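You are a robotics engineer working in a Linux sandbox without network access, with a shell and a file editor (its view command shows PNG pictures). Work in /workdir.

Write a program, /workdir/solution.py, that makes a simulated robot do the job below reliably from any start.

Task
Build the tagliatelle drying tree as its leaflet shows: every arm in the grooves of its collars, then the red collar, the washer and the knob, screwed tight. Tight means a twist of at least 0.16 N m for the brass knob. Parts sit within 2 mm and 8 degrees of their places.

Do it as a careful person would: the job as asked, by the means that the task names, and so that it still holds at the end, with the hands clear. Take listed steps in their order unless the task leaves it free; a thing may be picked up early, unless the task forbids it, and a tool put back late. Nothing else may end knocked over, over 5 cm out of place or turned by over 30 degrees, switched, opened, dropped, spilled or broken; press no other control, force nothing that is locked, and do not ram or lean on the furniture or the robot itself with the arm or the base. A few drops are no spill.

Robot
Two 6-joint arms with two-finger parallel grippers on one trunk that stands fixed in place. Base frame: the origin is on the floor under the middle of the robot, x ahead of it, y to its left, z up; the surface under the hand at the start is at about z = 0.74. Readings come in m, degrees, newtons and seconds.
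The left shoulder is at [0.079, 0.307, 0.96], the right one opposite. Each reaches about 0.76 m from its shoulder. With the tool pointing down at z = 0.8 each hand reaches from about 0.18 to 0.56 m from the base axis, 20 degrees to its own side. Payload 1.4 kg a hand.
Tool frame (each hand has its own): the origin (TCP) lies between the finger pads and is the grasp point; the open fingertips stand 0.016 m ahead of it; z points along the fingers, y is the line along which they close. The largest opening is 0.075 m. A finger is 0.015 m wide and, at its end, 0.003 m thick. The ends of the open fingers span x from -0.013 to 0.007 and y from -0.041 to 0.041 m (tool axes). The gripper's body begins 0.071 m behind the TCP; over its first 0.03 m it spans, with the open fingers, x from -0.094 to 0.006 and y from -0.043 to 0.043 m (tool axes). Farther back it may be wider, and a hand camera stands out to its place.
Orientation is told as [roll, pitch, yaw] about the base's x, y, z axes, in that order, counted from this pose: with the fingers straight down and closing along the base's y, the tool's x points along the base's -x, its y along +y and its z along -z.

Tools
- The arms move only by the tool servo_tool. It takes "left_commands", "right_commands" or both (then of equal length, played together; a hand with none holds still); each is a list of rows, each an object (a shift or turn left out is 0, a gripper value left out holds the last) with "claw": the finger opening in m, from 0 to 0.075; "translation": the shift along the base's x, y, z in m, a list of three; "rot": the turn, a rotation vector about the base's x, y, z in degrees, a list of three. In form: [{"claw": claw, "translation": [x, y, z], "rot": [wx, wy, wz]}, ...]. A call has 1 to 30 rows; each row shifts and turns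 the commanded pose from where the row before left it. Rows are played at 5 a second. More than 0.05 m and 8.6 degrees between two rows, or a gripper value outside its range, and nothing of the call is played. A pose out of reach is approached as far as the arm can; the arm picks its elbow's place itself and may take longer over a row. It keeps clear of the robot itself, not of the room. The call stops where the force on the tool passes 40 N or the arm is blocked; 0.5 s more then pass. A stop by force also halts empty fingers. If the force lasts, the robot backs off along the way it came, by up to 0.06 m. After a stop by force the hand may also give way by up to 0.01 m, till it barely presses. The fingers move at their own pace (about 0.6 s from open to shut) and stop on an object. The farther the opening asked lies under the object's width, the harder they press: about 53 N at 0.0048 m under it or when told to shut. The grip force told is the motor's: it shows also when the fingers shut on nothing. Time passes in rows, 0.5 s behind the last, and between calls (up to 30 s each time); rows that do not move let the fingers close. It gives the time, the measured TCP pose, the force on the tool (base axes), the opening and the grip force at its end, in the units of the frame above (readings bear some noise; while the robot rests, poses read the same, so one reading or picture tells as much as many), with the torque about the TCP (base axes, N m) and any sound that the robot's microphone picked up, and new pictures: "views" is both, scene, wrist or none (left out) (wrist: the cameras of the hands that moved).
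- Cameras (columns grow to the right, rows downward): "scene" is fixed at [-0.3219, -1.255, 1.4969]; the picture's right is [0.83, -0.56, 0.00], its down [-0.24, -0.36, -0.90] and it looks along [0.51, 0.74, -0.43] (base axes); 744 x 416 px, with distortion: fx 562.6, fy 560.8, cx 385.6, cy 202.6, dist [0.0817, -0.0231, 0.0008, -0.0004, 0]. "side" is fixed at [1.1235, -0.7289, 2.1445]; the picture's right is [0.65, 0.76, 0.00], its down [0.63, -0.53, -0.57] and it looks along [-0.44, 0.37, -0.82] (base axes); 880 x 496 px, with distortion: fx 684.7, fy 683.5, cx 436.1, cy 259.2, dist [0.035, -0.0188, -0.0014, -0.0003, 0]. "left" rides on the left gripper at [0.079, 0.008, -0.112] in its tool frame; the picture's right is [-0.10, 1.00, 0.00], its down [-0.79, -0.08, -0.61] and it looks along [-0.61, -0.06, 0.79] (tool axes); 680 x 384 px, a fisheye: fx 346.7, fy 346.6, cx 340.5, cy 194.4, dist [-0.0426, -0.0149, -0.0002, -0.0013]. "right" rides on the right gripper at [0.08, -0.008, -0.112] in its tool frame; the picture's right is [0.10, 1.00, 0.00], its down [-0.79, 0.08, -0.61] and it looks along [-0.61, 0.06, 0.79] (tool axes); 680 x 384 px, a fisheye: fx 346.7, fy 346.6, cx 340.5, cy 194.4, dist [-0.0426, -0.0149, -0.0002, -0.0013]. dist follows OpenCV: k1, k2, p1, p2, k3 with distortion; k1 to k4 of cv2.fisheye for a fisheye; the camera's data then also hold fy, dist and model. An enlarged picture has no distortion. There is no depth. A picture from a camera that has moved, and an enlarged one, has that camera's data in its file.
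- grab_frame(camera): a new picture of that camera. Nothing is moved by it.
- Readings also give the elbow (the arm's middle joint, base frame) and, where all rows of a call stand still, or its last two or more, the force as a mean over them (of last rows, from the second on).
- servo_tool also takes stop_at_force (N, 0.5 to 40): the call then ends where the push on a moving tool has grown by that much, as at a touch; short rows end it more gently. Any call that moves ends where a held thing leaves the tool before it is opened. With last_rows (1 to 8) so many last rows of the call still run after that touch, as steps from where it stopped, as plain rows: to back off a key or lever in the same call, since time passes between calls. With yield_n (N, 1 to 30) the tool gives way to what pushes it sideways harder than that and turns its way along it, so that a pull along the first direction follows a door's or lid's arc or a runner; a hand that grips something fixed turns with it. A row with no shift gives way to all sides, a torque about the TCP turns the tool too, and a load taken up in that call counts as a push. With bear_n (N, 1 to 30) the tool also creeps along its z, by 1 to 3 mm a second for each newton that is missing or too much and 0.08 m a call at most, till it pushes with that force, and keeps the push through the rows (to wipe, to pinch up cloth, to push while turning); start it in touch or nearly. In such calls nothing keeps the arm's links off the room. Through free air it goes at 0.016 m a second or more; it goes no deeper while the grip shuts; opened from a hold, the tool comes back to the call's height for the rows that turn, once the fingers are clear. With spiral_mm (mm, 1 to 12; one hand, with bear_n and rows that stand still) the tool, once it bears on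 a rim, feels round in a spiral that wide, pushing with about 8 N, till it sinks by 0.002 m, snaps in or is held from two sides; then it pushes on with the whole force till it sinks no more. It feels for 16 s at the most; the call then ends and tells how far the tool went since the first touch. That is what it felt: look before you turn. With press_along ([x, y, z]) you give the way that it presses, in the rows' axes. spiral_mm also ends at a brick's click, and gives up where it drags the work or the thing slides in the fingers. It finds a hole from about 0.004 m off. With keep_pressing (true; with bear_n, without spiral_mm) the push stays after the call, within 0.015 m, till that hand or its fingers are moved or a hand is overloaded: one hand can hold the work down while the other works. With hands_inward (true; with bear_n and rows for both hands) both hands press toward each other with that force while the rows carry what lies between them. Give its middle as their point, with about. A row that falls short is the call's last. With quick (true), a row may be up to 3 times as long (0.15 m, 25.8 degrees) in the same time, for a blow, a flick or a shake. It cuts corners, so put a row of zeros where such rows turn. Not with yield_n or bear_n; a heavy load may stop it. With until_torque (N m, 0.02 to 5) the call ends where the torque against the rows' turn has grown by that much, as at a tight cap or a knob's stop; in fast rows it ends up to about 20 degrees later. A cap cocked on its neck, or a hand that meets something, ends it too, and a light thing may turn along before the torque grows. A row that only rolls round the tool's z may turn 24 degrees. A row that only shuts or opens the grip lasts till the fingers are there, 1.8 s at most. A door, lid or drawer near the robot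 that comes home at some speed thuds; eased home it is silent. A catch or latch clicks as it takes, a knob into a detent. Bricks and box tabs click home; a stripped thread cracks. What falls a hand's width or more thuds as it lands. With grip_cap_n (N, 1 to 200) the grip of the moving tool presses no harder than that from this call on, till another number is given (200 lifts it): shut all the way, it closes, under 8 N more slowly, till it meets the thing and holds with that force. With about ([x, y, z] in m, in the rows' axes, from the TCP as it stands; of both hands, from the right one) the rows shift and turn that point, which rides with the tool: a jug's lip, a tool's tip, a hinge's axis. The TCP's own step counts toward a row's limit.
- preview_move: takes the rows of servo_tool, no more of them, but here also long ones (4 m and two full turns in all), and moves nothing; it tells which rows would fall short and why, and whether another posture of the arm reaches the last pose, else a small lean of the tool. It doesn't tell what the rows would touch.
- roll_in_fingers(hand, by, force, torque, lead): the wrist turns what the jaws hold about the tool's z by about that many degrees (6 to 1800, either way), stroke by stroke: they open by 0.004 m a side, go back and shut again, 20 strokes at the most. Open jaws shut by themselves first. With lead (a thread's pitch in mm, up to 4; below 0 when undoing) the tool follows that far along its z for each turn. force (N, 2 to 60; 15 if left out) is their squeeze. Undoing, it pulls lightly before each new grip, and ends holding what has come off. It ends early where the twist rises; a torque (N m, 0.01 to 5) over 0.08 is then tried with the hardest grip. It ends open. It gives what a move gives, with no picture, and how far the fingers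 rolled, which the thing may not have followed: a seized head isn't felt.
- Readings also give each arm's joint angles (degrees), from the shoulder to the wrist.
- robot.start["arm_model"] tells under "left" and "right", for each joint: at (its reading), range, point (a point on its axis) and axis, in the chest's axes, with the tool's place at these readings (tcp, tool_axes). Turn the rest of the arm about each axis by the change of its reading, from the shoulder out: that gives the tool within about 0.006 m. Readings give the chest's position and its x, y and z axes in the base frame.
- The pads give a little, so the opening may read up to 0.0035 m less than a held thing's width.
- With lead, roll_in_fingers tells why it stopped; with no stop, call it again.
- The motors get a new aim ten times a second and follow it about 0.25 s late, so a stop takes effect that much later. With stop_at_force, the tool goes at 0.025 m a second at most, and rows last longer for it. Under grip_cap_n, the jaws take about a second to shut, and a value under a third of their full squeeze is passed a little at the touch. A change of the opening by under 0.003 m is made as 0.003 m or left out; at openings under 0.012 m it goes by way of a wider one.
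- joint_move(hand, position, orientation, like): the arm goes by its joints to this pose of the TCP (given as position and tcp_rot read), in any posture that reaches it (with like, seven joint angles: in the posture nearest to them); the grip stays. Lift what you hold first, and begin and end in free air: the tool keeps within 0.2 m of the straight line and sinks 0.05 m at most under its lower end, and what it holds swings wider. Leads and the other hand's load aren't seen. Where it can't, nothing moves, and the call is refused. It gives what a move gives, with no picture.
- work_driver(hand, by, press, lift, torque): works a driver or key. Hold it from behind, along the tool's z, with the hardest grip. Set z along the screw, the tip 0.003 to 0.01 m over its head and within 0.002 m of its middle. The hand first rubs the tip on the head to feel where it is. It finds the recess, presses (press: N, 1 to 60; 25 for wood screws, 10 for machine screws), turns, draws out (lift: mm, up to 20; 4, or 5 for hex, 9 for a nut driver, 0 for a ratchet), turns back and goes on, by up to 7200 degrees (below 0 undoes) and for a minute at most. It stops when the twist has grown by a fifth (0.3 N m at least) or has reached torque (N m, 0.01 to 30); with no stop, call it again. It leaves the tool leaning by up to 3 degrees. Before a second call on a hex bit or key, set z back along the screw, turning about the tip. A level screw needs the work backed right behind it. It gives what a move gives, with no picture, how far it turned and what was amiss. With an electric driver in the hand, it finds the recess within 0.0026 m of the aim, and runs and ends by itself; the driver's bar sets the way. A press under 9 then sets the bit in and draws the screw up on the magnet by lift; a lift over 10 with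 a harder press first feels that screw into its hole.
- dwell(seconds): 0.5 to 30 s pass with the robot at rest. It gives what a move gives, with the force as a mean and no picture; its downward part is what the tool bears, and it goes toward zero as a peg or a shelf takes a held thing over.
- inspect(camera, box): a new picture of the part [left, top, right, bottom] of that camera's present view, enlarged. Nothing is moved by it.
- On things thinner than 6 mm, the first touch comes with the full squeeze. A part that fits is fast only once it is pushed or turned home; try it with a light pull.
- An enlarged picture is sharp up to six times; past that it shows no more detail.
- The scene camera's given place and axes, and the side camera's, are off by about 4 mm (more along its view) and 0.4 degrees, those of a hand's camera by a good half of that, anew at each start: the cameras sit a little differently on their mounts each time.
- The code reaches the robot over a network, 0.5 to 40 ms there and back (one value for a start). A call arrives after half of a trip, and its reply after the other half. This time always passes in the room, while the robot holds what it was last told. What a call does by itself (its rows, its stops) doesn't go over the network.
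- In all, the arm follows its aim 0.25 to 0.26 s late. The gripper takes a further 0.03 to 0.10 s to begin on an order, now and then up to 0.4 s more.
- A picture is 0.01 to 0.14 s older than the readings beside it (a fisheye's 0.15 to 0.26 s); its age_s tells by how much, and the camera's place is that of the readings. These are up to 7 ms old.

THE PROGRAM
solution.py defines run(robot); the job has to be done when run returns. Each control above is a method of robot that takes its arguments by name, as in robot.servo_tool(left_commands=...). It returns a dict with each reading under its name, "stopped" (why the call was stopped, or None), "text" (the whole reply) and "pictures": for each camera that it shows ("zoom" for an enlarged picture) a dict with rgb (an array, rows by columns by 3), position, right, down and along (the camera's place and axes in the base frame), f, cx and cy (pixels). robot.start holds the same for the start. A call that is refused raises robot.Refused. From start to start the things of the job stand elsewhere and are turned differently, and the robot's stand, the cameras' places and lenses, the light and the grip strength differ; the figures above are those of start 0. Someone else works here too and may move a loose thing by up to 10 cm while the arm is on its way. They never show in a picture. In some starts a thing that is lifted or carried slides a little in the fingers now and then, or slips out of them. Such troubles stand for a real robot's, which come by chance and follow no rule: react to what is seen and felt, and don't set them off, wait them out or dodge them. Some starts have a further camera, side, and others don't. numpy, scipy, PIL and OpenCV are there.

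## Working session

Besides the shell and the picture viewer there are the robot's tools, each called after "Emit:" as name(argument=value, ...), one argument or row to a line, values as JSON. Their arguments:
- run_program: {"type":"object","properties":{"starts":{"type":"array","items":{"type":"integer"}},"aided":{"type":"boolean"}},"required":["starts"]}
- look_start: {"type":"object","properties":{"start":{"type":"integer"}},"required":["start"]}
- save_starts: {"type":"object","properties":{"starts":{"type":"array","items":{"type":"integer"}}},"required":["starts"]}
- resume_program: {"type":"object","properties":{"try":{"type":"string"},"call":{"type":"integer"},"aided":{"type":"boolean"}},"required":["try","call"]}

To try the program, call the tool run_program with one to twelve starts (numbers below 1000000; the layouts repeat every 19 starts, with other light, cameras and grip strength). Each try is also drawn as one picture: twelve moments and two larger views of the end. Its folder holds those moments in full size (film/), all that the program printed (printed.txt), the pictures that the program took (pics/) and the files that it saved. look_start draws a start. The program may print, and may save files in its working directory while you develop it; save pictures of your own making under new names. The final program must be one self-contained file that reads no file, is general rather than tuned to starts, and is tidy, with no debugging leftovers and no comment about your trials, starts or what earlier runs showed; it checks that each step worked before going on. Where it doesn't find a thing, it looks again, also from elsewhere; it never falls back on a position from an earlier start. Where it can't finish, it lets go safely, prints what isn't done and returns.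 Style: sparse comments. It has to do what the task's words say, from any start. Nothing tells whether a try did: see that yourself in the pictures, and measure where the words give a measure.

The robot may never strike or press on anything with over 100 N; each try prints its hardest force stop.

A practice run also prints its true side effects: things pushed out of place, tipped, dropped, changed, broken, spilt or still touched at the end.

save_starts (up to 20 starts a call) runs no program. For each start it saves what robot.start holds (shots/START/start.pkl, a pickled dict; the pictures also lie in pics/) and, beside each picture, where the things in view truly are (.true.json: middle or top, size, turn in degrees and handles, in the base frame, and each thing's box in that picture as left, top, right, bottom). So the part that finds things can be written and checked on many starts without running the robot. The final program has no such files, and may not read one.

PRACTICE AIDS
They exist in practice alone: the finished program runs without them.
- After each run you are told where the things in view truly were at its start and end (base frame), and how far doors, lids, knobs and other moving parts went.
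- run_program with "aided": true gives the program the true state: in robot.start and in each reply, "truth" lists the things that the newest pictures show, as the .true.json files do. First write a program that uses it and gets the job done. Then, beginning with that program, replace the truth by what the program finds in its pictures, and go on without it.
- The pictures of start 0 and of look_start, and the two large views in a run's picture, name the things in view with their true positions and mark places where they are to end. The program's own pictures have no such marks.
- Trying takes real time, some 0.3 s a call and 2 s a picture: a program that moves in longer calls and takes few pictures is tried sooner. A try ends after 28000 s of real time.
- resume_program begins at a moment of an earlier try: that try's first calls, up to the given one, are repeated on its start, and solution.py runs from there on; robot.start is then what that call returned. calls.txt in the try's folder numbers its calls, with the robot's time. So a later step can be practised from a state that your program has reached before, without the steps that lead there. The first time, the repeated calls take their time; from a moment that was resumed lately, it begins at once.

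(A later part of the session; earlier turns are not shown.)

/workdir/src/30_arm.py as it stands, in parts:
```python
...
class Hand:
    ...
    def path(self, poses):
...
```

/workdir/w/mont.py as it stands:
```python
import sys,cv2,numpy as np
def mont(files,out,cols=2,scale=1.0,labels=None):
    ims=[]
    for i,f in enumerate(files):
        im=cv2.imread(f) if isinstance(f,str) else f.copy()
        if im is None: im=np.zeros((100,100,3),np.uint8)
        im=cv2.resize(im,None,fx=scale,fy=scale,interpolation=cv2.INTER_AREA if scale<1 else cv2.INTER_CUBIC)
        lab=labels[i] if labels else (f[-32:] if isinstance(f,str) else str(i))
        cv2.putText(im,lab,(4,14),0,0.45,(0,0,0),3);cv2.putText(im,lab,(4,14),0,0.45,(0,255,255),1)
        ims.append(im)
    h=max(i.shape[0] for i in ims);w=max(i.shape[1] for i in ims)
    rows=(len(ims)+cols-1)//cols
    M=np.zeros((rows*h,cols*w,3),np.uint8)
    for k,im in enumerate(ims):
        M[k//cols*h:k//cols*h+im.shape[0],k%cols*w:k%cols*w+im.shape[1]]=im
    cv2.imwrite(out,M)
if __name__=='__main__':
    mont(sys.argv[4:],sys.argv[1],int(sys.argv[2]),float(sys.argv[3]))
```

View /workdir/w/m1.png

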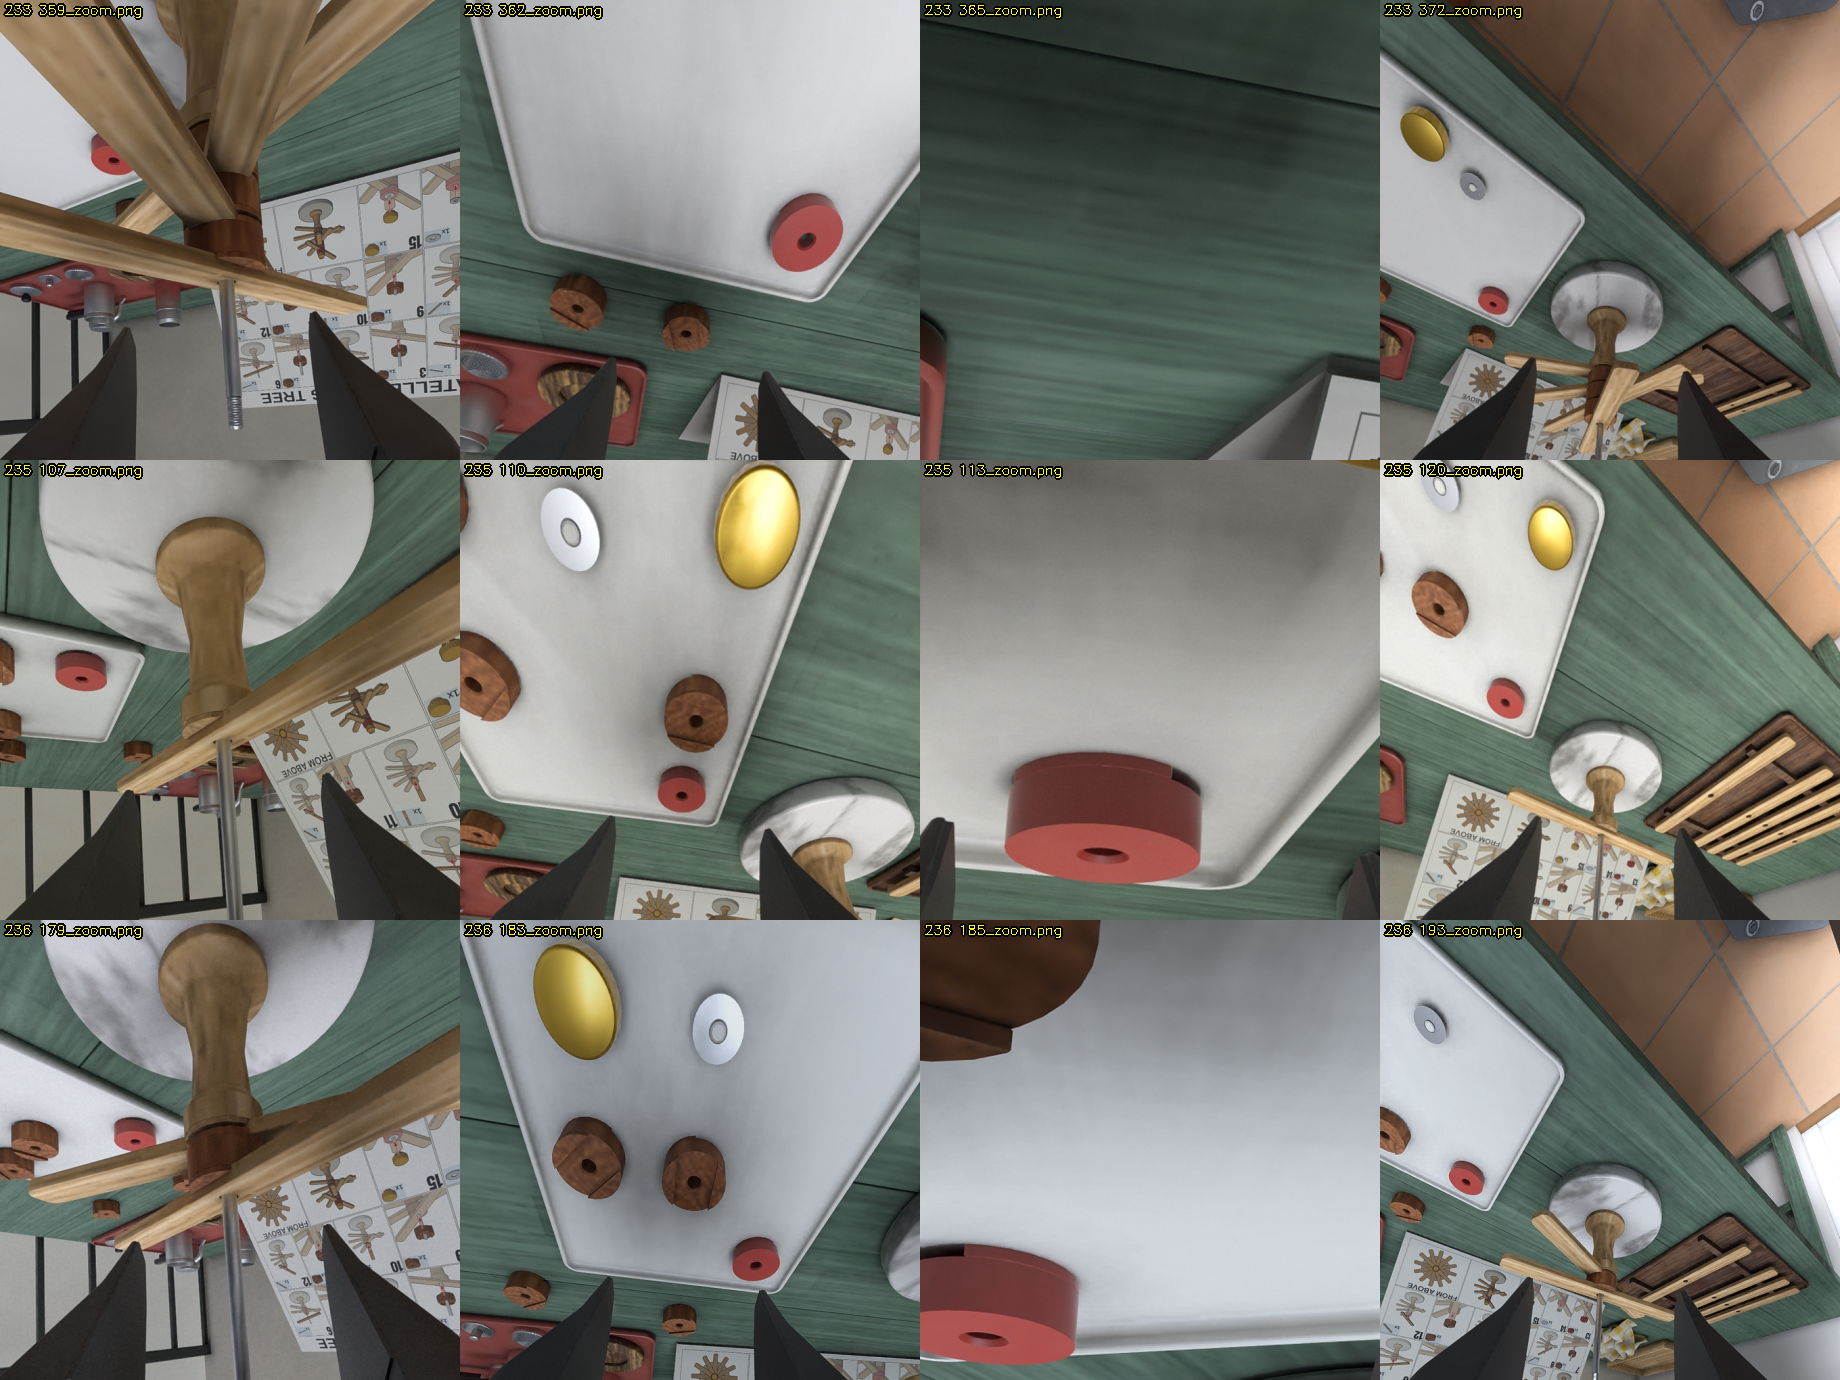

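View /workdir/w/m2.png

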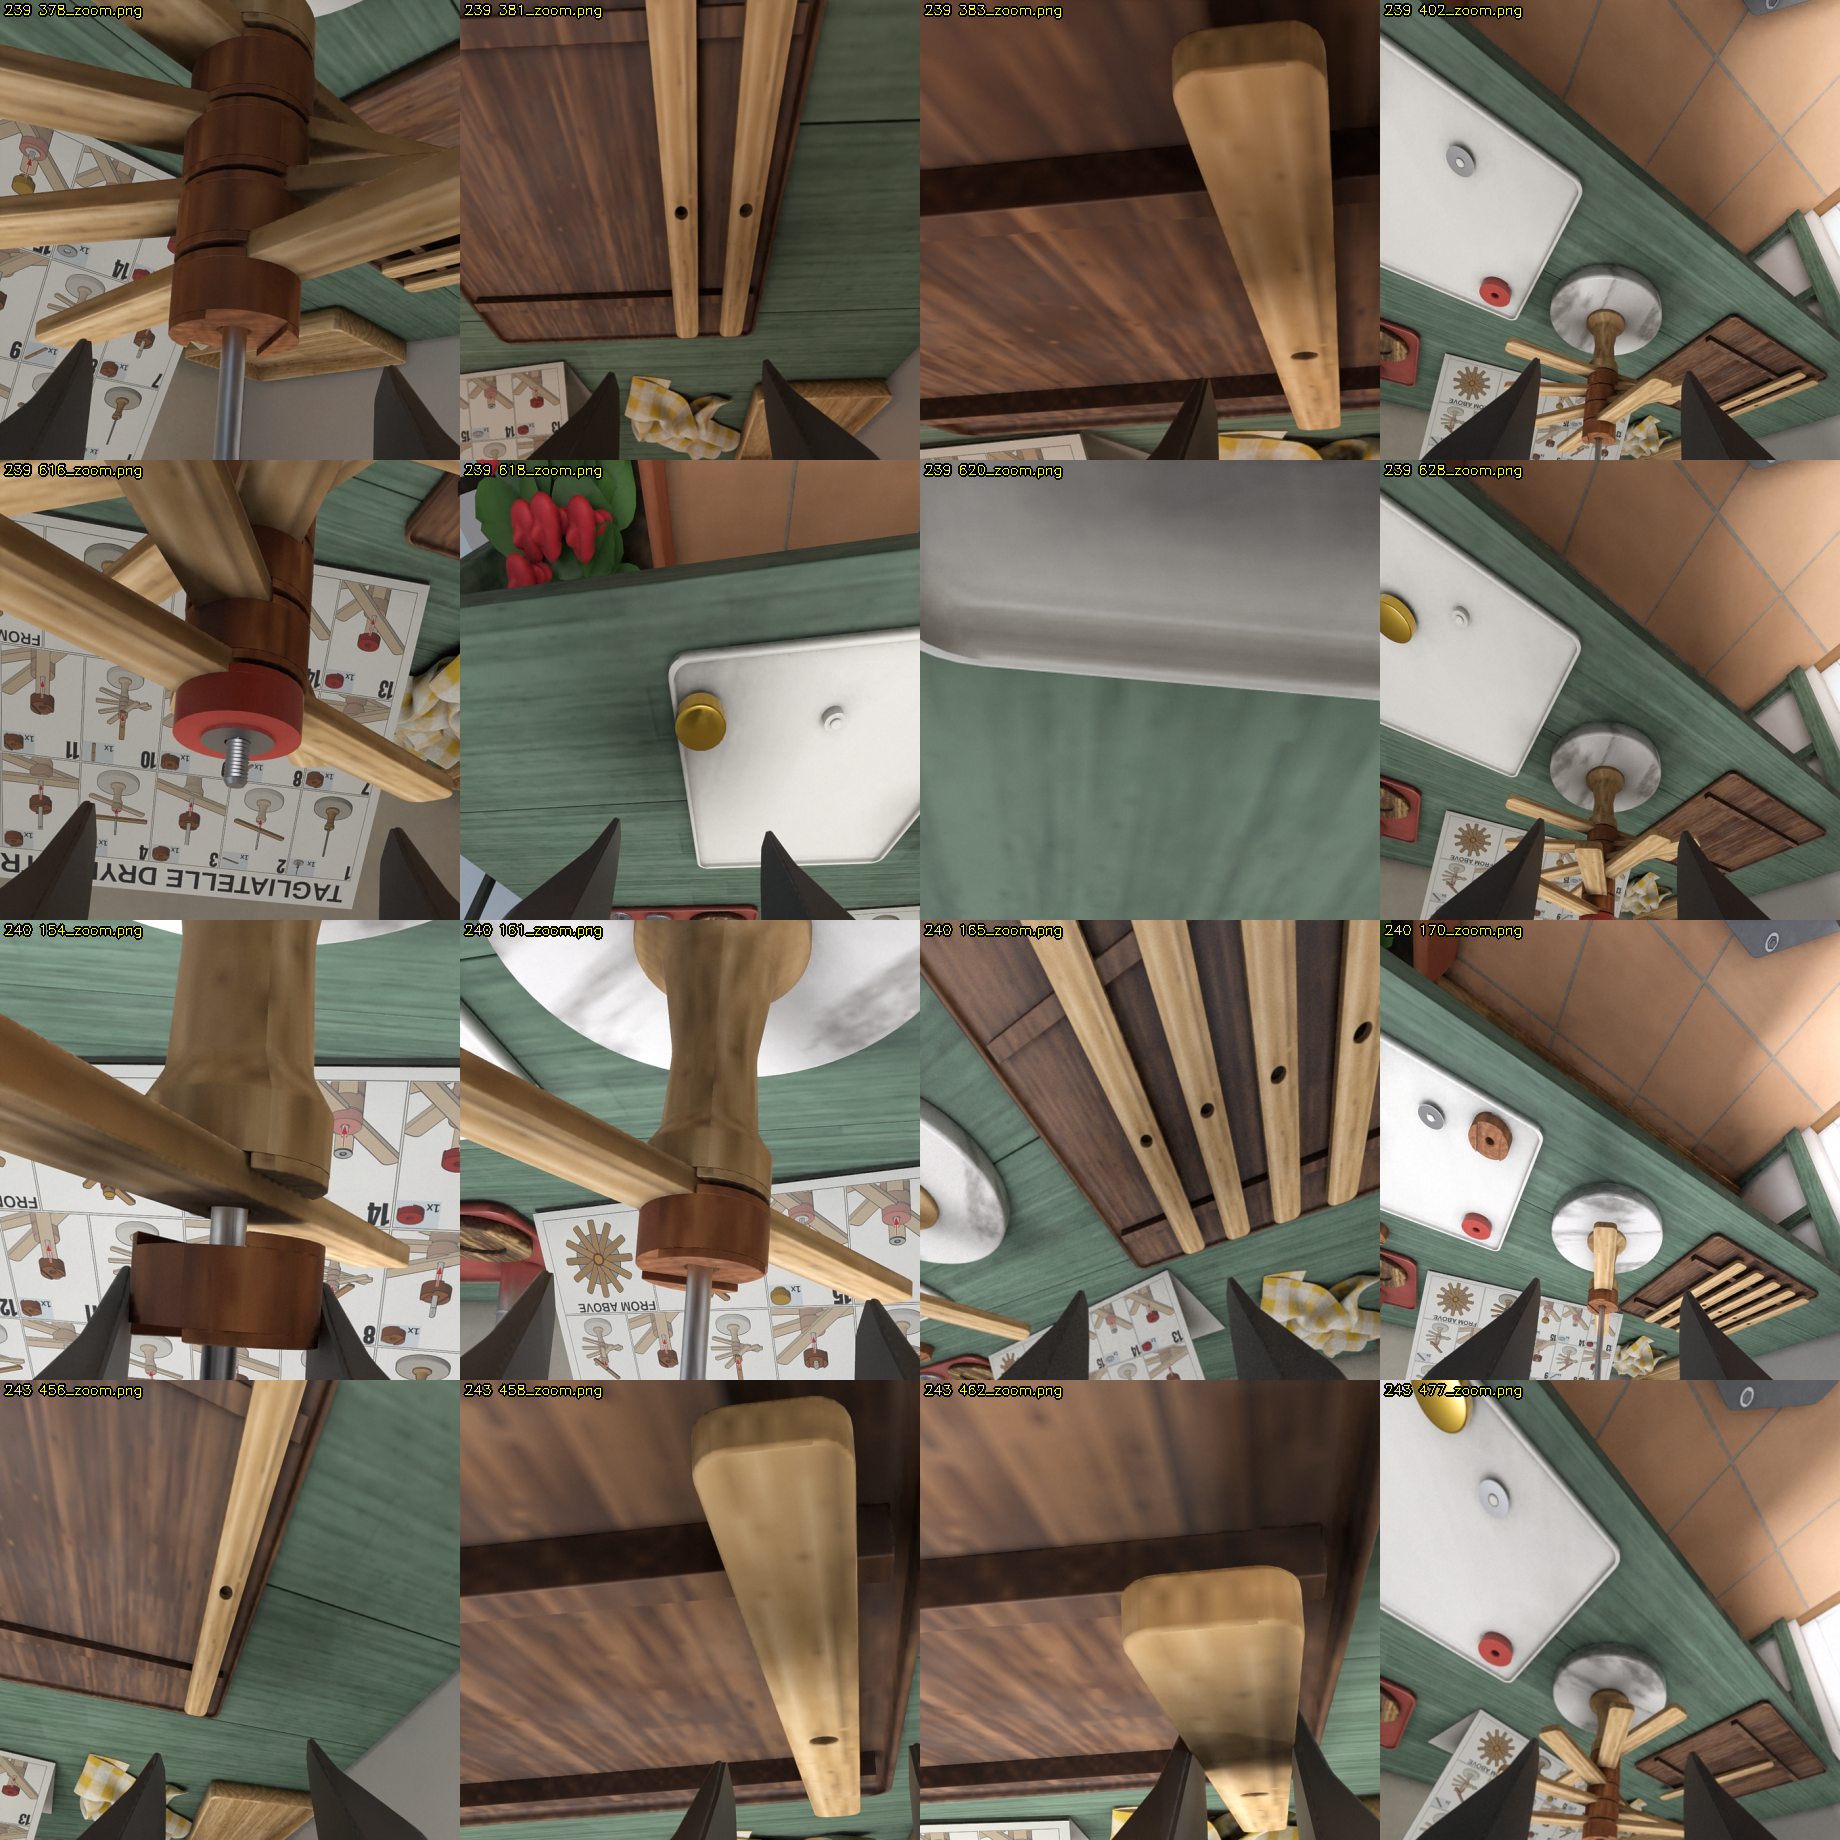

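```bash
cd /workdir && grep -n "^def \|^class \|    def " solution.py | sed -n 1,200p
```

```text
38:class Setback(Exception):
42:class Missing(Setback):
48:def turn(vector):
52:def turn_of(matrix):
56:def pose(place=(0, 0, 0), axes=None):
64:def upright(place, yaw=0.0):
68:def inverse(T):
72:def apply(T, points):
76:def nudged(T, step):
81:def shifted(T, shift):
85:def gap(A, B):
90:def lever(arm):
97:def tool_axes(heading, lean):
102:def flat(angle):
106:def bearing(vector):
110:def wrap(angle, period=np.pi):
114:def yaw_of(T):
118:def tilt_of(T):
122:def fallen(T):
126:def heading_of(tool):
130:def backed_off(tool, back=15 * MM, up=35 * MM):
134:def length(v):
138:def unit(v):
144:def circle(radius, start=0.0, end=2 * np.pi, count=48):
149:class Shape:
152:    def __init__(self):
157:    def loft(self, rings, marked=None):
169:    def add_edges(self, a, b, n1, n2, sharp=False):
175:    def prism(self, outline, low, high):
178:    def turned(self, profile, count=48):
181:    def hole(self, radius, z, facing=1):
186:    def shoulders(self, low, high, yaw):
192:    def hides(self, points, eye, grow):
202:    def distance(self, points):
205:    def cloud(self, spacing=4 * MM):
209:    def join(self, other, T):
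218:    def outline(self, eye, count, in_view):
234:def collar_shape(height, grooved):
241:def slab(long, wide, corner, height):
242:    def outline(inset, z):
251:def foot_shape(grooved):
259:def gripper_shape(opening):
268:class Kind:
274:    def __init__(self, name, shape, size, rise, grip, squeeze, *tints):
280:    def lowest(self, T):
317:class View:
320:    def __init__(self, rgb, focal, centre, camera):
328:    def eye(self):
331:    def move_to(self, tool, mount):
334:    def pixels(self, points):
338:    def inside(self, pixels, margin=3):
341:    def sample(self, image, pixels):
345:    def colours(self):
350:    def casts(self, points):
355:    def clear(self, points, others=(), grow=0.7 * MM):
362:    def contour(self, shape, T, others=(), count=400):
376:    def edge_strength(self, at, normal, reach):
384:class Fit:
387:    def __init__(self, T, info=None, support=0.0, span=0.0):
392:def best_fit(*fits):
396:def spread(shift, tilt, yaw, height=None):
402:def along(ray, shift):
407:def edge_peaks(strength, keep=4):
417:def search(view, shape, T, cov, others):
442:def fit(view, shape, guess, cov, others=(), start=None):
463:def fit_widely(view, shape, guess, cov, others=(), good=0.7, tries=10):
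476:def fit_any_yaw(view, shape, guess, cov, others=(), step=2.5 * DEG):
492:def notch_turn(view, T, others):
505:def fit_part(view, kind, guess, cov, others=()):
533:class Chain:
536:    def __init__(self, model, chest):
545:    def links(self, q):
554:    def nominal(self, q):
557:    def jacobian(self, q):
561:    def weight_torques(self, q):
568:    def true(self, q, error=None):
573:    def headroom(self, T):
578:    def solve(self, T, q=None):
595:class Hand:
598:    def __init__(self, robot, side):
612:    def read(self, reply):
623:    def joints(self):
627:    def tool(self):
630:    def holds(self, kind):
633:    def radial(self, place):
636:    def reaches(self, T):
641:    def play(self, rows, **options):
652:    def rows_to(self, aim):
658:    def follow(self, path, rest=0, claw=None, free=True, **options):
677:    def path(self, poses):
686:    def eased(self, path):
689:    def move(self, *targets, speed=0.18, **options):
700:    def clearance(self, T, obstacles, opening, q=None, load=None):
719:    def standpoint(self, place, heading, lean, obstacles):
724:    def route(self, target, obstacles, opening):
740:        def leg(a, b):
753:    def travel(self, target, obstacles, claw=None):
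757:    def settle(self, target, shift, angle, tries):
765:    def offset(self, point, place):
773:    def nudge(self, step, moving):
782:    def regain_aim(self):
788:    def lower_shoulder(self, angle):
791:    def relax(self):
794:    def hold(self, q):
798:    def fingers(self, opening, force=None):
802:    def look(self, points=None):
821:def ramp(x, low, high):
825:def ring(radius, z, start=0.0, end=2 * np.pi, count=12):
829:def marble_top():
833:def table_grid(step):
838:def coverage(view, image, grid, offsets):
847:def spot_foot(view):
860:def jitter(view, place, shift=0.3, angle=0.06):
866:def softened(info, cov):
870:class Calibration:
873:    def __init__(self, hand, place):
882:    def foot(self):
885:    def expected(self, view, state):
889:    def slopes(self, function):
893:    def predict(self, view):
899:    def add(self, view, seen):
909:    def solve(self):
924:    def misfit(self):
929:def find_foot(view):
938:class Thing:
939:    def __init__(self, kind, T, merit):
943:    def place(self):
946:    def hides(self, points, eye):
950:    def covers(self, place, margin=0.0):
955:def fit_fallen(view, kind, place, level, seen, others=()):
959:    def resting(axes):
963:    def refit(method, model, T, cov):
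976:class Layout:
979:    def __init__(self, view, others):
989:    def match(self, kind):
993:    def patches(self, kind):
1010:    def rings(self, kind):
1025:    def find(self, kind, floor, dropped):
1057:class Tree:
1060:    def __init__(self, place):
1064:    def level(self):
1068:    def tip(self):
1072:    def height(level):
1076:    def seat(self):
1079:    def parts(self, foot=None):
1084:    def wanted(self):
1091:    def shapes(self, foot=None):
1095:    def cloud(self):
1101:    def accept(self):
1105:    def sight(self, view, others=(), shift=1.5, place=None):
1117:    def sight_tip(self, view, others):
1125:    def follow_turn(self, view, foot):
1145:def around(place, radius, low, high):
1149:def grip_pose(kind, place, heading, lean, back=0.0, up=0.0):
1153:def finger_level(tool):
1157:def knob_grip(place, heading):
1161:def tipping(T):
1167:def upset(kind, T):
1172:class Job:
1173:    def __init__(self, robot):
1184:    def obstacles(self, without=None):
1187:    def floor(self, place):
1193:    def go_to_lookout(self, hand, lookout):
1200:    def park(self, hand):
1204:    def survey(self, hand):
1219:    def calibrate(self, hand):
1223:        def look():
1267:    def better_place(self, views):
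1285:    def slide_foot(self, goal):
1310:    def find_tree(self, hand, shift=2):
1317:    def check_tree(self, hand):
1341:    def find_groove(self, hand):
1361:    def ready_right_hand(self):
1372:    def ready_left_hand(self):
1384:    def tried(self, thing):
1388:    def best_thing(self, kind, things):
1389:        def cost(thing):
1395:    def search(self, kind):
1407:    def fetch(self, kind):
1433:    def standing_grasps(self, hand, thing):
1460:    def righting_grasps(self, hand, thing):
1471:    def plan_grasp(self, hand, thing):
1493:    def look_closely(self, hand, thing):
1509:    def close_in(self, hand, kind, tool):
1520:    def pick(self, hand, thing):
1549:    def look_at_load(self, hand, *points):
1553:    def feel_load(self, hand, view):
1572:    def put_back(self, hand):
1582:    def stand_up(self, hand):
1602:    def set_down(self, hand, tool):
1609:    def let_go(self, hand, back=20 * MM, up=20 * MM):
1615:    def withdraw(self, hand, back, up):
1623:    def holding(self, hand, place, yaw):
1626:    def facing_yaw(self, hand, place):
1630:    def nearest_yaw(self, hand, place, wanted, swing=np.pi):
1638:    def hover(self, hand, yaw):
1649:    def sight_hole(self, hand):
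1667:    def line_up(self, hand, yaw, aside):
1681:    def thread(self, hand):
1696:    def glide(self, hand, *stations, speed=0.05):
```

```bash
cd /workdir && ls runs/061_start233/pics | awk -F_ '$1>=358 && $1<=382' | grep png | tr '\n' ' '; echo; ls runs/061_start239/pics | awk -F_ '$1>=378 && $1<=410' | grep png | tr '\n' ' '; echo; ls runs/061_start239/pics | awk -F_ '$1>=614 && $1<=640' | grep png | tr '\n' ' '; echo; ls runs/061_start243/pics | awk -F_ '$1>=454 && $1<=484' | grep png | tr '\n' ' '; echo;  ls runs/061_start240/pics | awk -F_ '$1>=160 && $1<=180' | grep png | tr '\n' ' '
```

```text
359_zoom.png 362_zoom.png 365_zoom.png 372_zoom.png 374_zoom.png 376_zoom.png 381_zoom.png 
378_zoom.png 381_zoom.png 383_zoom.png 402_zoom.png 404_zoom.png 408_zoom.png 410_zoom.png 
616_zoom.png 618_zoom.png 620_zoom.png 628_zoom.png 630_zoom.png 632_zoom.png 634_zoom.png 640_zoom.png 
456_zoom.png 458_zoom.png 462_zoom.png 477_zoom.png 479_zoom.png 482_zoom.png 
161_zoom.png 165_zoom.png 170_zoom.png 174_zoom.png 176_zoom.png 
```

```bash
cd /workdir && sed -n 1384,1622p solution.py
```

```text
    def tried(self, thing):
        """The headings from which taking a thing has failed."""
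        return [heading for place, heading in self.failed if length(place - thing.place) < 20 * MM]

    def best_thing(self, kind, things):
        def cost(thing):
            trouble = len(self.tried(thing)) + fallen(thing.T)
            return length(thing.place - self.tree.place) + 0.25 * trouble + 4 * max(0.58 - thing.merit, 0)

        return min((thing for thing in things if thing.kind is kind), key=cost, default=None)

    def search(self, kind):
        """A loose part of the kind, from memory or from one lookout after another."""
        first = self.left if kind is ARM else self.right
        for hand, lookout in product((first, first.other), LOOKOUTS):
            thing = self.best_thing(kind, self.things)
            if thing and thing.merit > 0.5:
                return thing
            self.park(hand.other)
            self.go_to_lookout(hand, lookout)
            self.survey(hand)
        return self.best_thing(kind, self.things)

    def fetch(self, kind):
        """Finds a part of the kind and picks it up. Returns the hand that holds it."""
        sights = deque([(0.16 if kind is ARM else 0.12, 20), (0.17, 10), (0.17, 35)])
        for _ in range(8):
            old = self.search(kind)
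            if old is None:
                break
            hand = self.left if old.place[1] > (-0.12 if kind is ARM else 0.1) else self.right
            self.park(hand.other)
            views = (hand.standpoint(old.place + UP * height, hand.radial(old.place), lean * DEG, self.obstacles())
                     for height, lean in sights)
            target = next((T for T in views if T is not None), None)
            if target is not None:
                hand.travel(target, self.obstacles(), 0.075)
            self.things.remove(old)
            thing = self.best_thing(kind, [t for t in self.survey(hand) if length(t.place - old.place) < 0.04])
            if thing:
                self.pick(hand, thing)
                if not fallen(self.taken[1]):
                    return hand
                self.stand_up(hand)
            else:
                sights.rotate(-1)
        self.dropped.add(kind)
        raise Missing(f"no {kind.name} was found")

    def standing_grasps(self, hand, thing):
        """Ways to take a part for the rod: cost, spare opening, tool pose, and the pose that it needs over the rod."""
        tree, kind, place = self.tree, thing.kind, thing.place
        radial, ahead, tip = hand.radial(place), hand.radial(tree.place), tipping(thing.T)
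        headings = radial + np.arange(-90, 91, 10) * DEG
        changes = [(0, 0, 22), (0, 0, 12), (5, 0, 12), (5, 4, 10), (0, 7, 10), (6, 7, 14)]
        if kind is ARM:
            lengthwise = radial + wrap(yaw_of(thing.T) - radial)
            headings = [lengthwise, lengthwise - np.pi * np.sign(lengthwise - radial)]
            changes = [(0, 0, 18), (0, 0, 10)]
        floor = TABLE + self.floor(place)
        if kind is WASHER:
            changes = [(-2.5 * (place[2] < floor + 4 * MM), 0, spare) for spare in (22, 12)]
        for lean, (rank, (back, up, spare)) in product(np.arange(30, 59, 4) * DEG, enumerate(np.multiply(changes, MM))):
            lowest = finger_level(grip_pose(kind, place, 0, lean))
            up = max(up, floor - 1.5 * MM - lowest)
            if lowest + up > place[2] + max(kind.height - 4 * MM, 0):
                continue
            on_top = grip_pose(kind, tree.tip + UP * 20 * MM, ahead, lean, back, up)
            for heading in headings:
                cost = abs(lean / DEG - (33 if kind is WASHER else 42)) / 10 + rank / 2 + abs(heading - radial) / 2
                if kind in (COLLAR, RED):
                    across = wrap(heading - yaw_of(thing.T))
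                    cost += 4 * max(abs(wrap(tree.wanted() + across - ahead)) - 25 * DEG, 0)
                    cost += 3 * (tree.level < 4 and abs(across) < 22 * DEG)
                yield cost, spare, tip @ grip_pose(kind, place, heading, lean, back, up), on_top

    def righting_grasps(self, hand, thing):
        """Ways to take a fallen part by its diameter, so that another lean of the fingers raises its axis."""
        kind, middle, axis = thing.kind, apply(thing.T, thing.kind.middle), thing.T[:3, 2]
        radial = hand.radial(middle)
        headings = bearing(axis) + np.array([0, np.pi]) if axis[2] > -0.97 else radial + np.arange(-60, 61, 20) * DEG
        for heading, lean, back, spare in product(headings, LEANS, (8 * MM, 12 * MM), (22 * MM, 12 * MM)):
            tool = pose(middle, tool_axes(heading, lean)) @ pose(-UP * back)
            tool = shifted(tool, UP * max(kind.lowest(thing.T) + MM - finger_level(tool), 0))
            left = min(upset(kind, pose(axes=tool_axes(0, end)) @ inverse(tool) @ thing.T) for end in LEANS)
            yield left / (15 * DEG) + abs(wrap(heading - radial, 2 * np.pi)) / 2 + 100 * back - 50 * spare, spare, tool

    def plan_grasp(self, hand, thing):
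        """The tool pose and opening that leave most room and least to do afterwards."""
        kind, obstacles, tried = thing.kind, self.obstacles(thing), self.tried(thing)
        grasps = self.righting_grasps if fallen(thing.T) else self.standing_grasps
        points, best = apply(thing.T, kind.cloud[::5]), (np.inf, -np.inf, None, None)
        for cost, spare, tool, *later in sorted(grasps(hand, thing), key=lambda grasp: grasp[0]):
            cost += sum(abs(wrap(heading_of(tool) - heading)) < 15 * DEG for heading in tried)
            if cost >= best[0] or not all(map(hand.reaches, (tool, backed_off(tool), *later))):
                continue
            q, opening = hand.chain.solve(tool), kind.width + spare
            stages = [(0.03, opening), (0.015, opening), *product([0], np.linspace(opening, kind.width, 4))]
            room = min(hand.clearance(backed_off(tool, 0, rise), obstacles, width, q) for rise, width in stages)
            eye = (backed_off(tool) @ hand.mount)[:3, 3]
            hidden = sum(other.hides(points, eye).mean() for other in self.things if other is not thing)
            cost += 600 * max(4 * MM - room, 0) + 1200 * max(1 * MM - room, 0) + 5 * max(hidden - 0.2, 0)
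            if cost < best[0]:
                best = (cost, room, tool, opening)
        if best[2] is None or best[1] < -MM and not tried:
            self.failed.append((thing.place, np.nan))
            raise Setback(f"there is no way to the {kind.name} at {thing.place.round(3)}")
        return best[2:]

    def look_closely(self, hand, thing):
        kind = thing.kind
        view = hand.look(apply(thing.T, kind.cloud * 1.5))
        view.gain = kind.gain
        cov = spread(3, 6 if kind is KNOB or kind in self.dropped else 1, 3, 3)
        seen, middle = fit_part(view, kind, thing.T, cov), apply(thing.T, kind.middle)
        if fallen(thing.T) and seen.support < 0.6:
            seen = best_fit(seen, fit_part(view, kind, upright(middle - kind.middle, yaw_of(thing.T)), cov))
        if kind in self.dropped and (kind is KNOB or seen.support < 0.6):
            seen = fit_fallen(view, kind, middle, kind.lowest(thing.T), seen)
        if seen.support < 0.45:
            self.things.remove(thing)
            self.failed.append((thing.place, heading_of(hand.tool)))
            raise Setback(f"the {kind.name} is not where it was")
        return seen.T

    def close_in(self, hand, kind, tool):
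        """Lowers the open fingers round a part; anew if they come to rest off their place or not deep enough."""
        allowed = 1.5 * MM if kind is WASHER and kind not in self.dropped else 5 * MM
        for _ in range(4):
            hand.move(backed_off(tool, 0, 18 * MM), tool, speed=0.04, rest=2)
            hand.settle(tool, 1.5 * MM, 1.5 * DEG, 2)
            miss = gap(tool, hand.tool)[:3]
            if miss @ tool[:3, 2] < allowed and length(miss) < allowed + 3 * MM:
                return
        raise Setback(f"the fingers did not get round the {kind.name}")

    def pick(self, hand, thing):
        kind = thing.kind
        for _ in range(3):
            tool, opening = self.plan_grasp(hand, thing)
            hand.travel(backed_off(tool), self.obstacles(), opening)
            old, T = thing.T, self.look_closely(hand, thing)
            tipped = length((tipping(T) - tipping(old))[:3, 2])
            thing.T = T if tipped > 15 * DEG else pose(old[:3, 3], T[:3, :3])
            twist = wrap(yaw_of(T) - yaw_of(old)) * (kind not in (WASHER, KNOB) and not fallen(T))
            if abs(twist) < 10 * DEG and tipped < 5 * DEG:
                break
        if tipped > 15 * DEG:
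            raise Setback(f"how the {kind.name} lies could not be made out")
        tool = upright(T[:3, 3], twist * (kind is ARM)) @ shifted(tool, -old[:3, 3])
        self.failed.append((thing.place, heading_of(tool)))
        self.close_in(hand, kind, tool)
        hand.fingers(0, kind.squeeze)
        if not hand.holds(kind):
            hand.fingers(opening)
            raise Setback(f"the {kind.name} was not gripped")
        held = inverse(hand.tool) @ T
        held[1, 3] = 0
        hand.load, self.taken = (kind, held), (hand.tool, T)
        self.things.remove(thing)
        if kind is WASHER and kind not in self.dropped:
            self.things.append(Thing(PEG, T, 1))
        hand.move(backed_off(tool, 0, 25 * MM), speed=0.06, rest=2)
        self.feel_load(hand, self.look_at_load(hand))

    def look_at_load(self, hand, *points):
        kind, held = hand.load
        return hand.look(np.vstack([apply(hand.tool @ held, kind.cloud * 1.25), *points]))

    def feel_load(self, hand, view):
        """Measures how the held part sits in the fingers; it may have slid."""
        kind, held = hand.load
        tool = hand.tool
        T, frame = tool @ held, np.kron(np.eye(2), turn(UP * heading_of(tool)))
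        L = lever(T[:3, 3] - tool[:3, 3]) @ frame
        seen, fingers = Fit(T), gripper_shape(hand.opening)
        for slide, side, pitch, good in ((1.5, 0.6, 2, 0.8), (4, 0.7, 7, 0.6), (8, 1.5, 15, 0)):
            sigma = np.repeat([MM, DEG], 3) * [slide, side, slide, 2 * side, pitch, side if kind is ARM else 3]
            other = fit_widely(view, kind.shape, T, L @ np.diag(sigma ** 2) @ L.T, good=0.78, tries=int(slide))
            pinched = fingers.distance(apply(inverse(tool) @ other.T, kind.cloud)) < 3 * MM
            seen = other if pinched and other.support > seen.support + 0.015 else seen
            if seen.support > good:
                break
        if seen.support < 0.35 or not hand.holds(kind):
            raise Setback(f"the {kind.name} is not in the fingers as it should be")
        hand.load = (kind, inverse(tool) @ seen.T)
        return seen.T

    def put_back(self, hand):
        """Sets the held part down where it was taken from."""
        (kind, held), (first, home) = hand.load, self.taken
        for share in (1, 0.7, 0.4, 0):
            tool = nudged(first, gap(home @ inverse(held), first) * share)
            tool = shifted(tool, UP * (MM + kind.lowest(home) - kind.lowest(tool @ held)))
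            if hand.reaches(tool) and hand.clearance(tool, self.obstacles(), kind.width) > 0:
                break
        self.set_down(hand, tool)

    def stand_up(self, hand):
        """Sets the held part down on a roomy spot, as nearly upright as the hand can."""
        (kind, held), obstacles, options = hand.load, self.obstacles(), []
        spots = [spot for spot in table_grid(15 * MM).reshape(-1, 3)
                 if any(thing.kind is TRAY and thing.covers(spot, -30 * MM) for thing in self.things)]
        for spot in [apply(self.taken[1], kind.middle), *spots]:
            crowded = max(55 * MM - length((obstacles - spot)[:, :2]).min(), 0)
            cost = 100 * crowded + 10 * abs(length((spot - hand.shoulder)[:2]) - 0.37)
            options += [(cost + abs(swing), spot, hand.radial(spot) + swing) for swing in np.arange(-60, 61, 30) * DEG]
        tilts = [(upset(kind, pose(axes=tool_axes(0, lean)) @ held) / (10 * DEG), lean) for lean in LEANS]
        for (_, spot, heading), (_, lean) in sorted(product(options, tilts), key=lambda pair: pair[0][0] + pair[1][0]):
            tool = pose(axes=tool_axes(heading, lean))
            tool = shifted(tool, spot - apply(tool @ held, kind.middle))
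            lowest = min(kind.lowest(tool @ held), finger_level(tool))
            tool = shifted(tool, UP * (TABLE + self.floor(spot) + MM - lowest))
            if (hand.reaches(tool) and hand.reaches(backed_off(tool, 10 * MM, 30 * MM))
                    and hand.clearance(tool, obstacles, kind.width + 0.02, hand.chain.solve(tool)) > 3 * MM):
                return self.set_down(hand, tool)
        raise Setback(f"there is no room to stand the {kind.name} up")

    def set_down(self, hand, tool):
        kind, held = hand.load
        hand.travel(backed_off(tool, 10 * MM, 30 * MM), self.obstacles())
        hand.move(backed_off(tool, 0, 12 * MM), tool, speed=0.04, rest=2)
        self.things.append(Thing(kind, tool @ held, 0.6))
        self.let_go(hand, 0, 35 * MM)

    def let_go(self, hand, back=20 * MM, up=20 * MM):
        kind, hand.load = hand.load[0], None
        hand.relax()
        hand.fingers(kind.width + 0.02)
        self.withdraw(hand, back, up)

    def withdraw(self, hand, back, up):
        poses = (backed_off(hand.tool, back + more, up * share) for share in (1, 0.5, 0) for more in (0, 0.015))
        target = next(filter(hand.reaches, poses), None)
        if target is not None:
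            hand.move(target, speed=0.08, rest=2)

    # ------------------------------------------------------------ stacking
```

```bash
cd /workdir && python3 - <<'E'
import sys,glob,os
sys.path.insert(0,'w')
from mont import mont
import cv2
def seq(s,ns):
    out=[]
    for n in ns:
        f=f'runs/061_start{s}/pics/{n:03d}_zoom.png'
        out.append(f)
    return out
def after(s,n,k):
    fs=sorted(glob.glob(f'runs/061_start{s}/pics/*_zoom.png'))
    return [f for f in fs if int(os.path.basename(f).split('_')[0])>n][:k]
rows=[seq(233,[362,365])+after(233,372,2), seq(235,[110,113])+after(235,120,2), seq(236,[183,185])+after(236,193,2), seq(239,[618,620])+after(239,628,2)]
files=[];labs=[]
for r in rows:
    for f in r:
        im=cv2.imread(f); h,w=im.shape[:2]
        files.append(cv2.resize(im,(460,int(460*h/w)),interpolation=cv2.INTER_AREA)); labs.append(f[14:17]+' '+os.path.basename(f))
mont(files,'w/m3.png',4,1.0,labs)
E
```

```text
(no output)
```

View /workdir/w/m3.png

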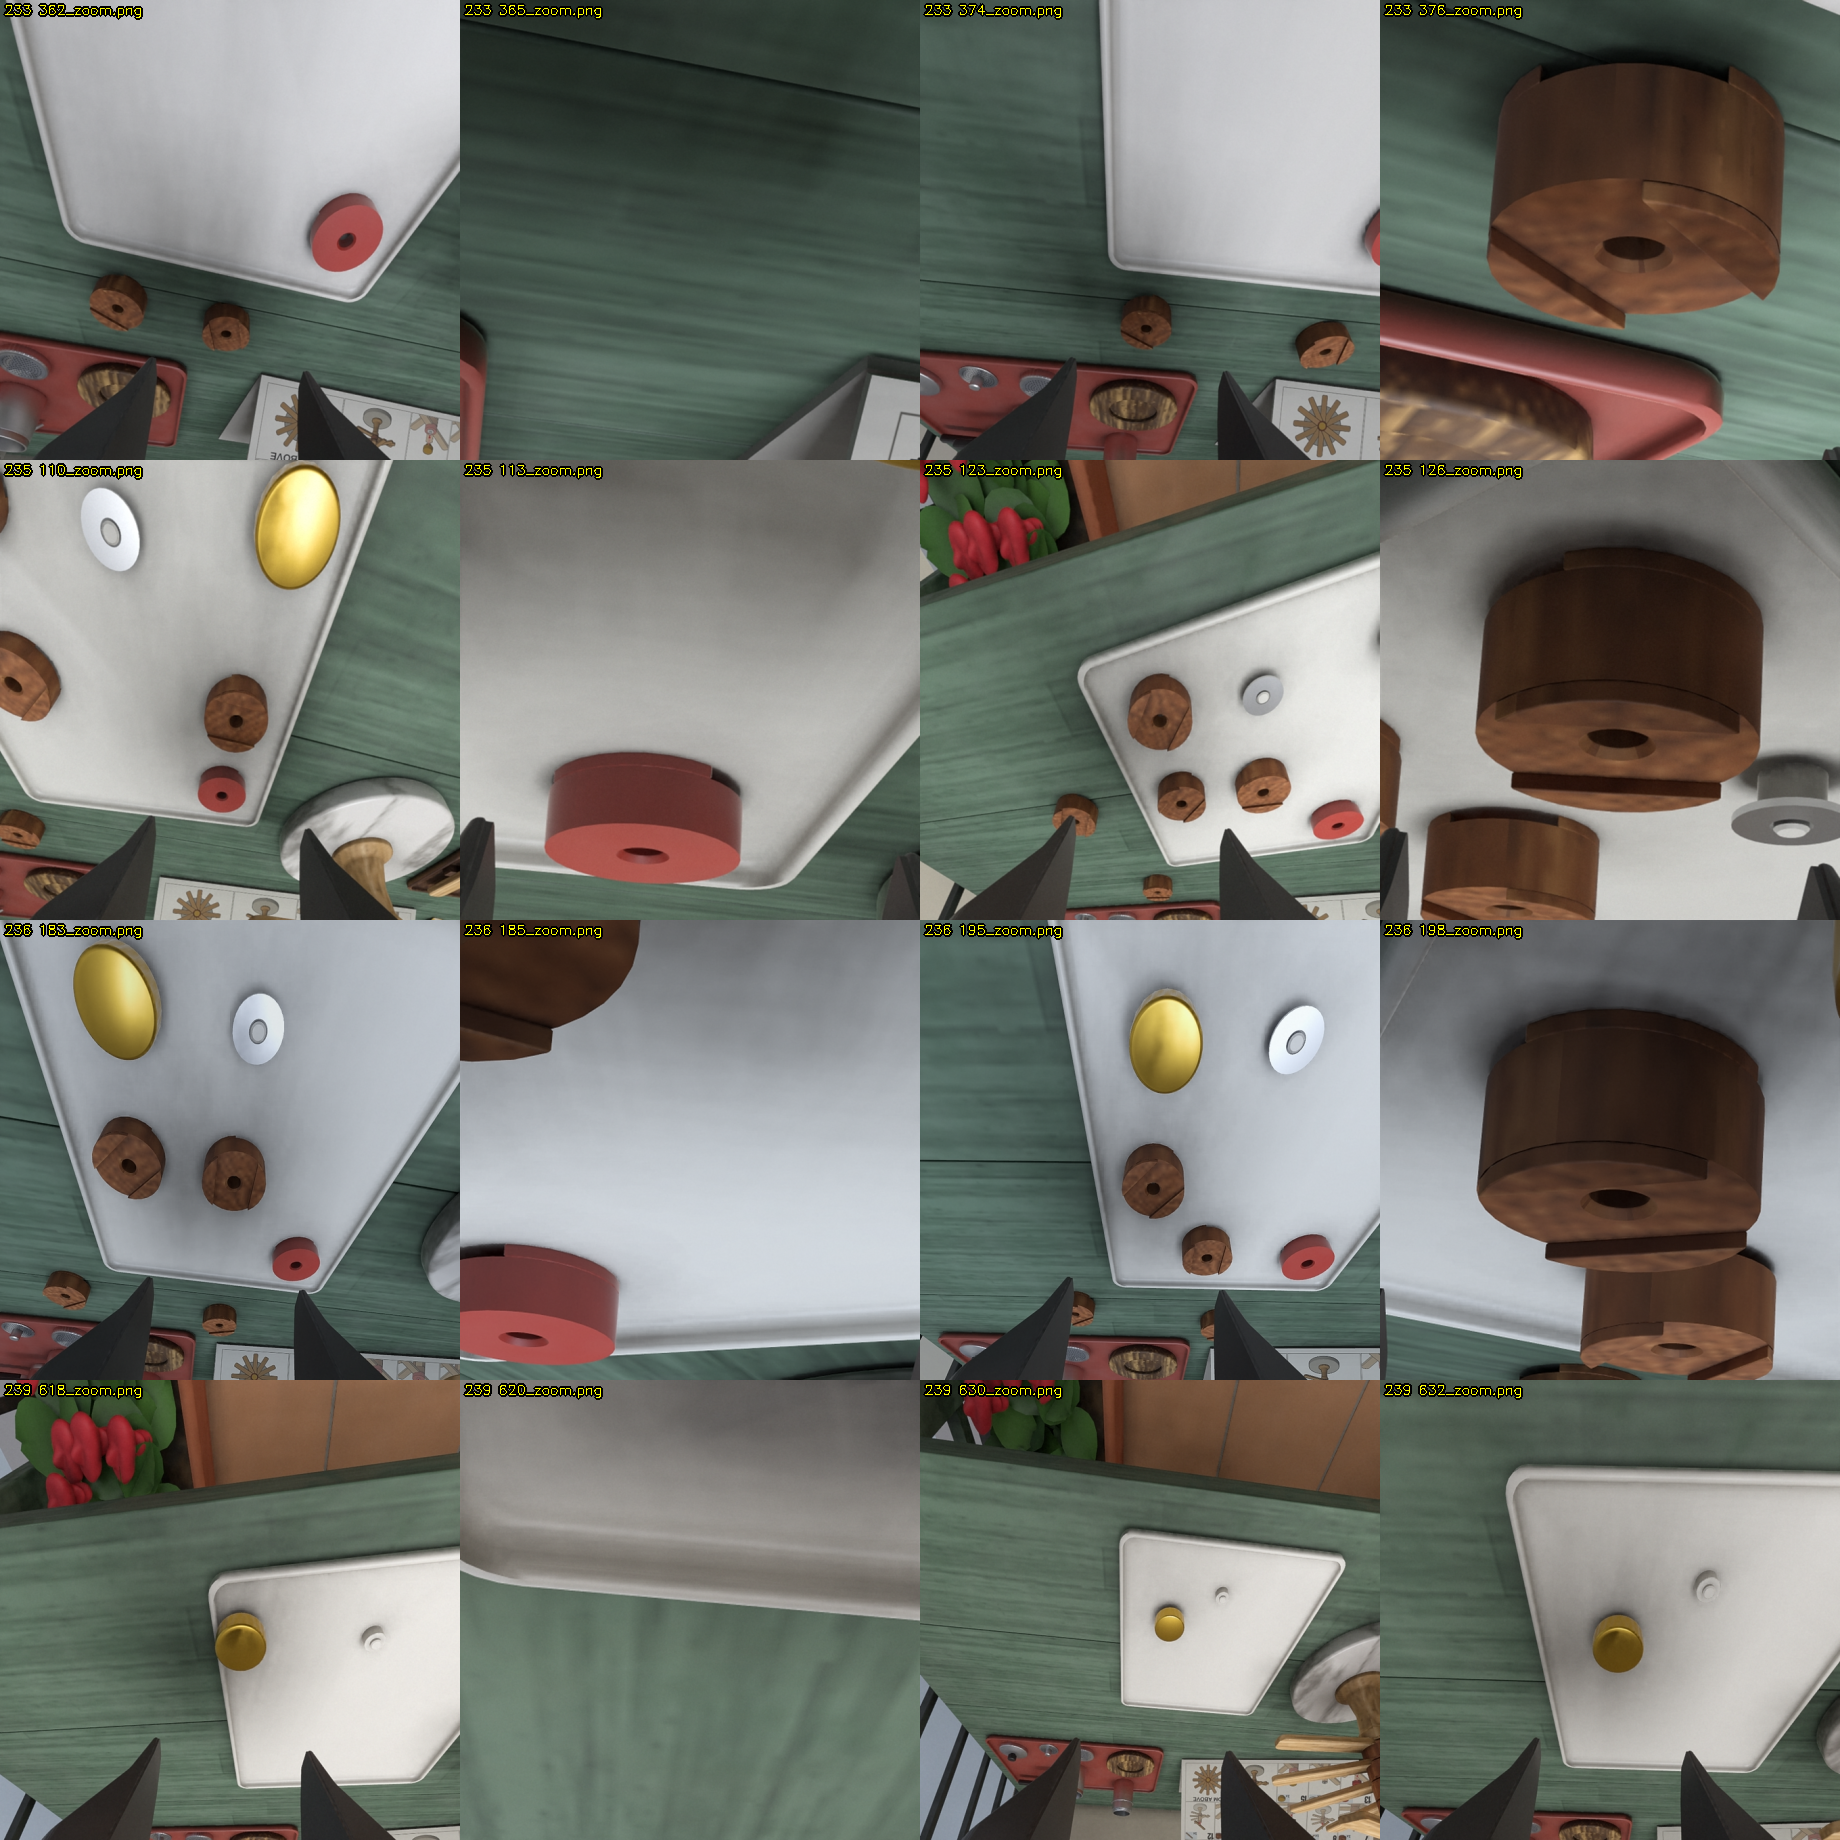

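```bash
cd /workdir && python3 - <<'E'
import sys,glob,os
sys.path.insert(0,'w')
from mont import mont
import cv2
def seq(s,ns): return [f'runs/061_start{s}/pics/{n:03d}_zoom.png' for n in ns]
def before(s,n,k):
    fs=sorted(glob.glob(f'runs/061_start{s}/pics/*_zoom.png'))
    return [f for f in fs if int(os.path.basename(f).split('_')[0])<n][-k:]
rows=[seq(239,[381,383,404,408]), seq(243,[456,462,479,482]), before(240,276,1)+before(240,355,1)+before(240,428,1)+before(240,505,1)]
files=[];labs=[]
for r in rows:
    for f in r:
        im=cv2.imread(f); h,w=im.shape[:2]
        files.append(cv2.resize(im,(460,int(460*h/w)),interpolation=cv2.INTER_AREA)); labs.append(f[14:17]+' '+os.path.basename(f))
mont(files,'w/m4.png',4,1.0,labs)
E
awk '{n=$1+0; if (n>=338 && n<=358) print}' runs/061_start239/calls.txt; echo; awk '{n=$1+0; if (n>=404 && n<=427) print}' runs/061_start243/calls.txt; sed -n 641,652p solution.py; grep -n "except Setback" -A22 solution.py | tail -80
```

```text
338 696.7 s inspect
339 704.1 s servo_tool
340 704.1 s inspect
341 707.1 s servo_tool
342 708.2 s servo_tool
343 709.3 s servo_tool
344 710.2 s servo_tool
345 712.1 s servo_tool
346 712.9 s servo_tool
347 713.8 s servo_tool
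348 714.9 s servo_tool
349 716.4 s servo_tool
350 721.3 s servo_tool
351 722.0 s servo_tool
352 722.9 s servo_tool
353 723.6 s servo_tool
354 725.4 s servo_tool
355 730.5 s servo_tool
356 734.1 s servo_tool
357 737.5 s servo_tool
358 737.5 s inspect

404 844.8 s inspect
405 849.5 s servo_tool
406 852.9 s servo_tool
407 852.9 s inspect
408 860.1 s servo_tool
409 860.1 s inspect
410 863.0 s servo_tool
411 863.9 s servo_tool
412 865.6 s servo_tool
413 865.6 s inspect
414 869.2 s servo_tool
415 869.9 s servo_tool
416 870.9 s servo_tool
417 872.0 s servo_tool
418 873.5 s servo_tool
419 878.4 s servo_tool
420 879.1 s servo_tool
421 880.1 s servo_tool
422 880.8 s servo_tool
423 882.5 s servo_tool
424 887.4 s servo_tool
425 890.0 s servo_tool
426 893.7 s servo_tool
427 893.7 s inspect
    def play(self, rows, **options):
        for k in range(0, len(rows), 30):
            reply = self.robot.servo_tool(**{self.side + "_commands": rows[k:k + 30]}, **options)
            self.read(reply)
            self.other.read(reply)
            if reply["stopped"] or "out of reach" in reply["text"]:
                for hand in (self, self.other):
                    hand.aim, hand.bias, hand.adrift = hand.reading, np.zeros(6), True
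                raise Setback(f"the {self.side} hand fell short: {reply['stopped'] or 'out of reach'}")
        return reply

    def rows_to(self, aim):
```

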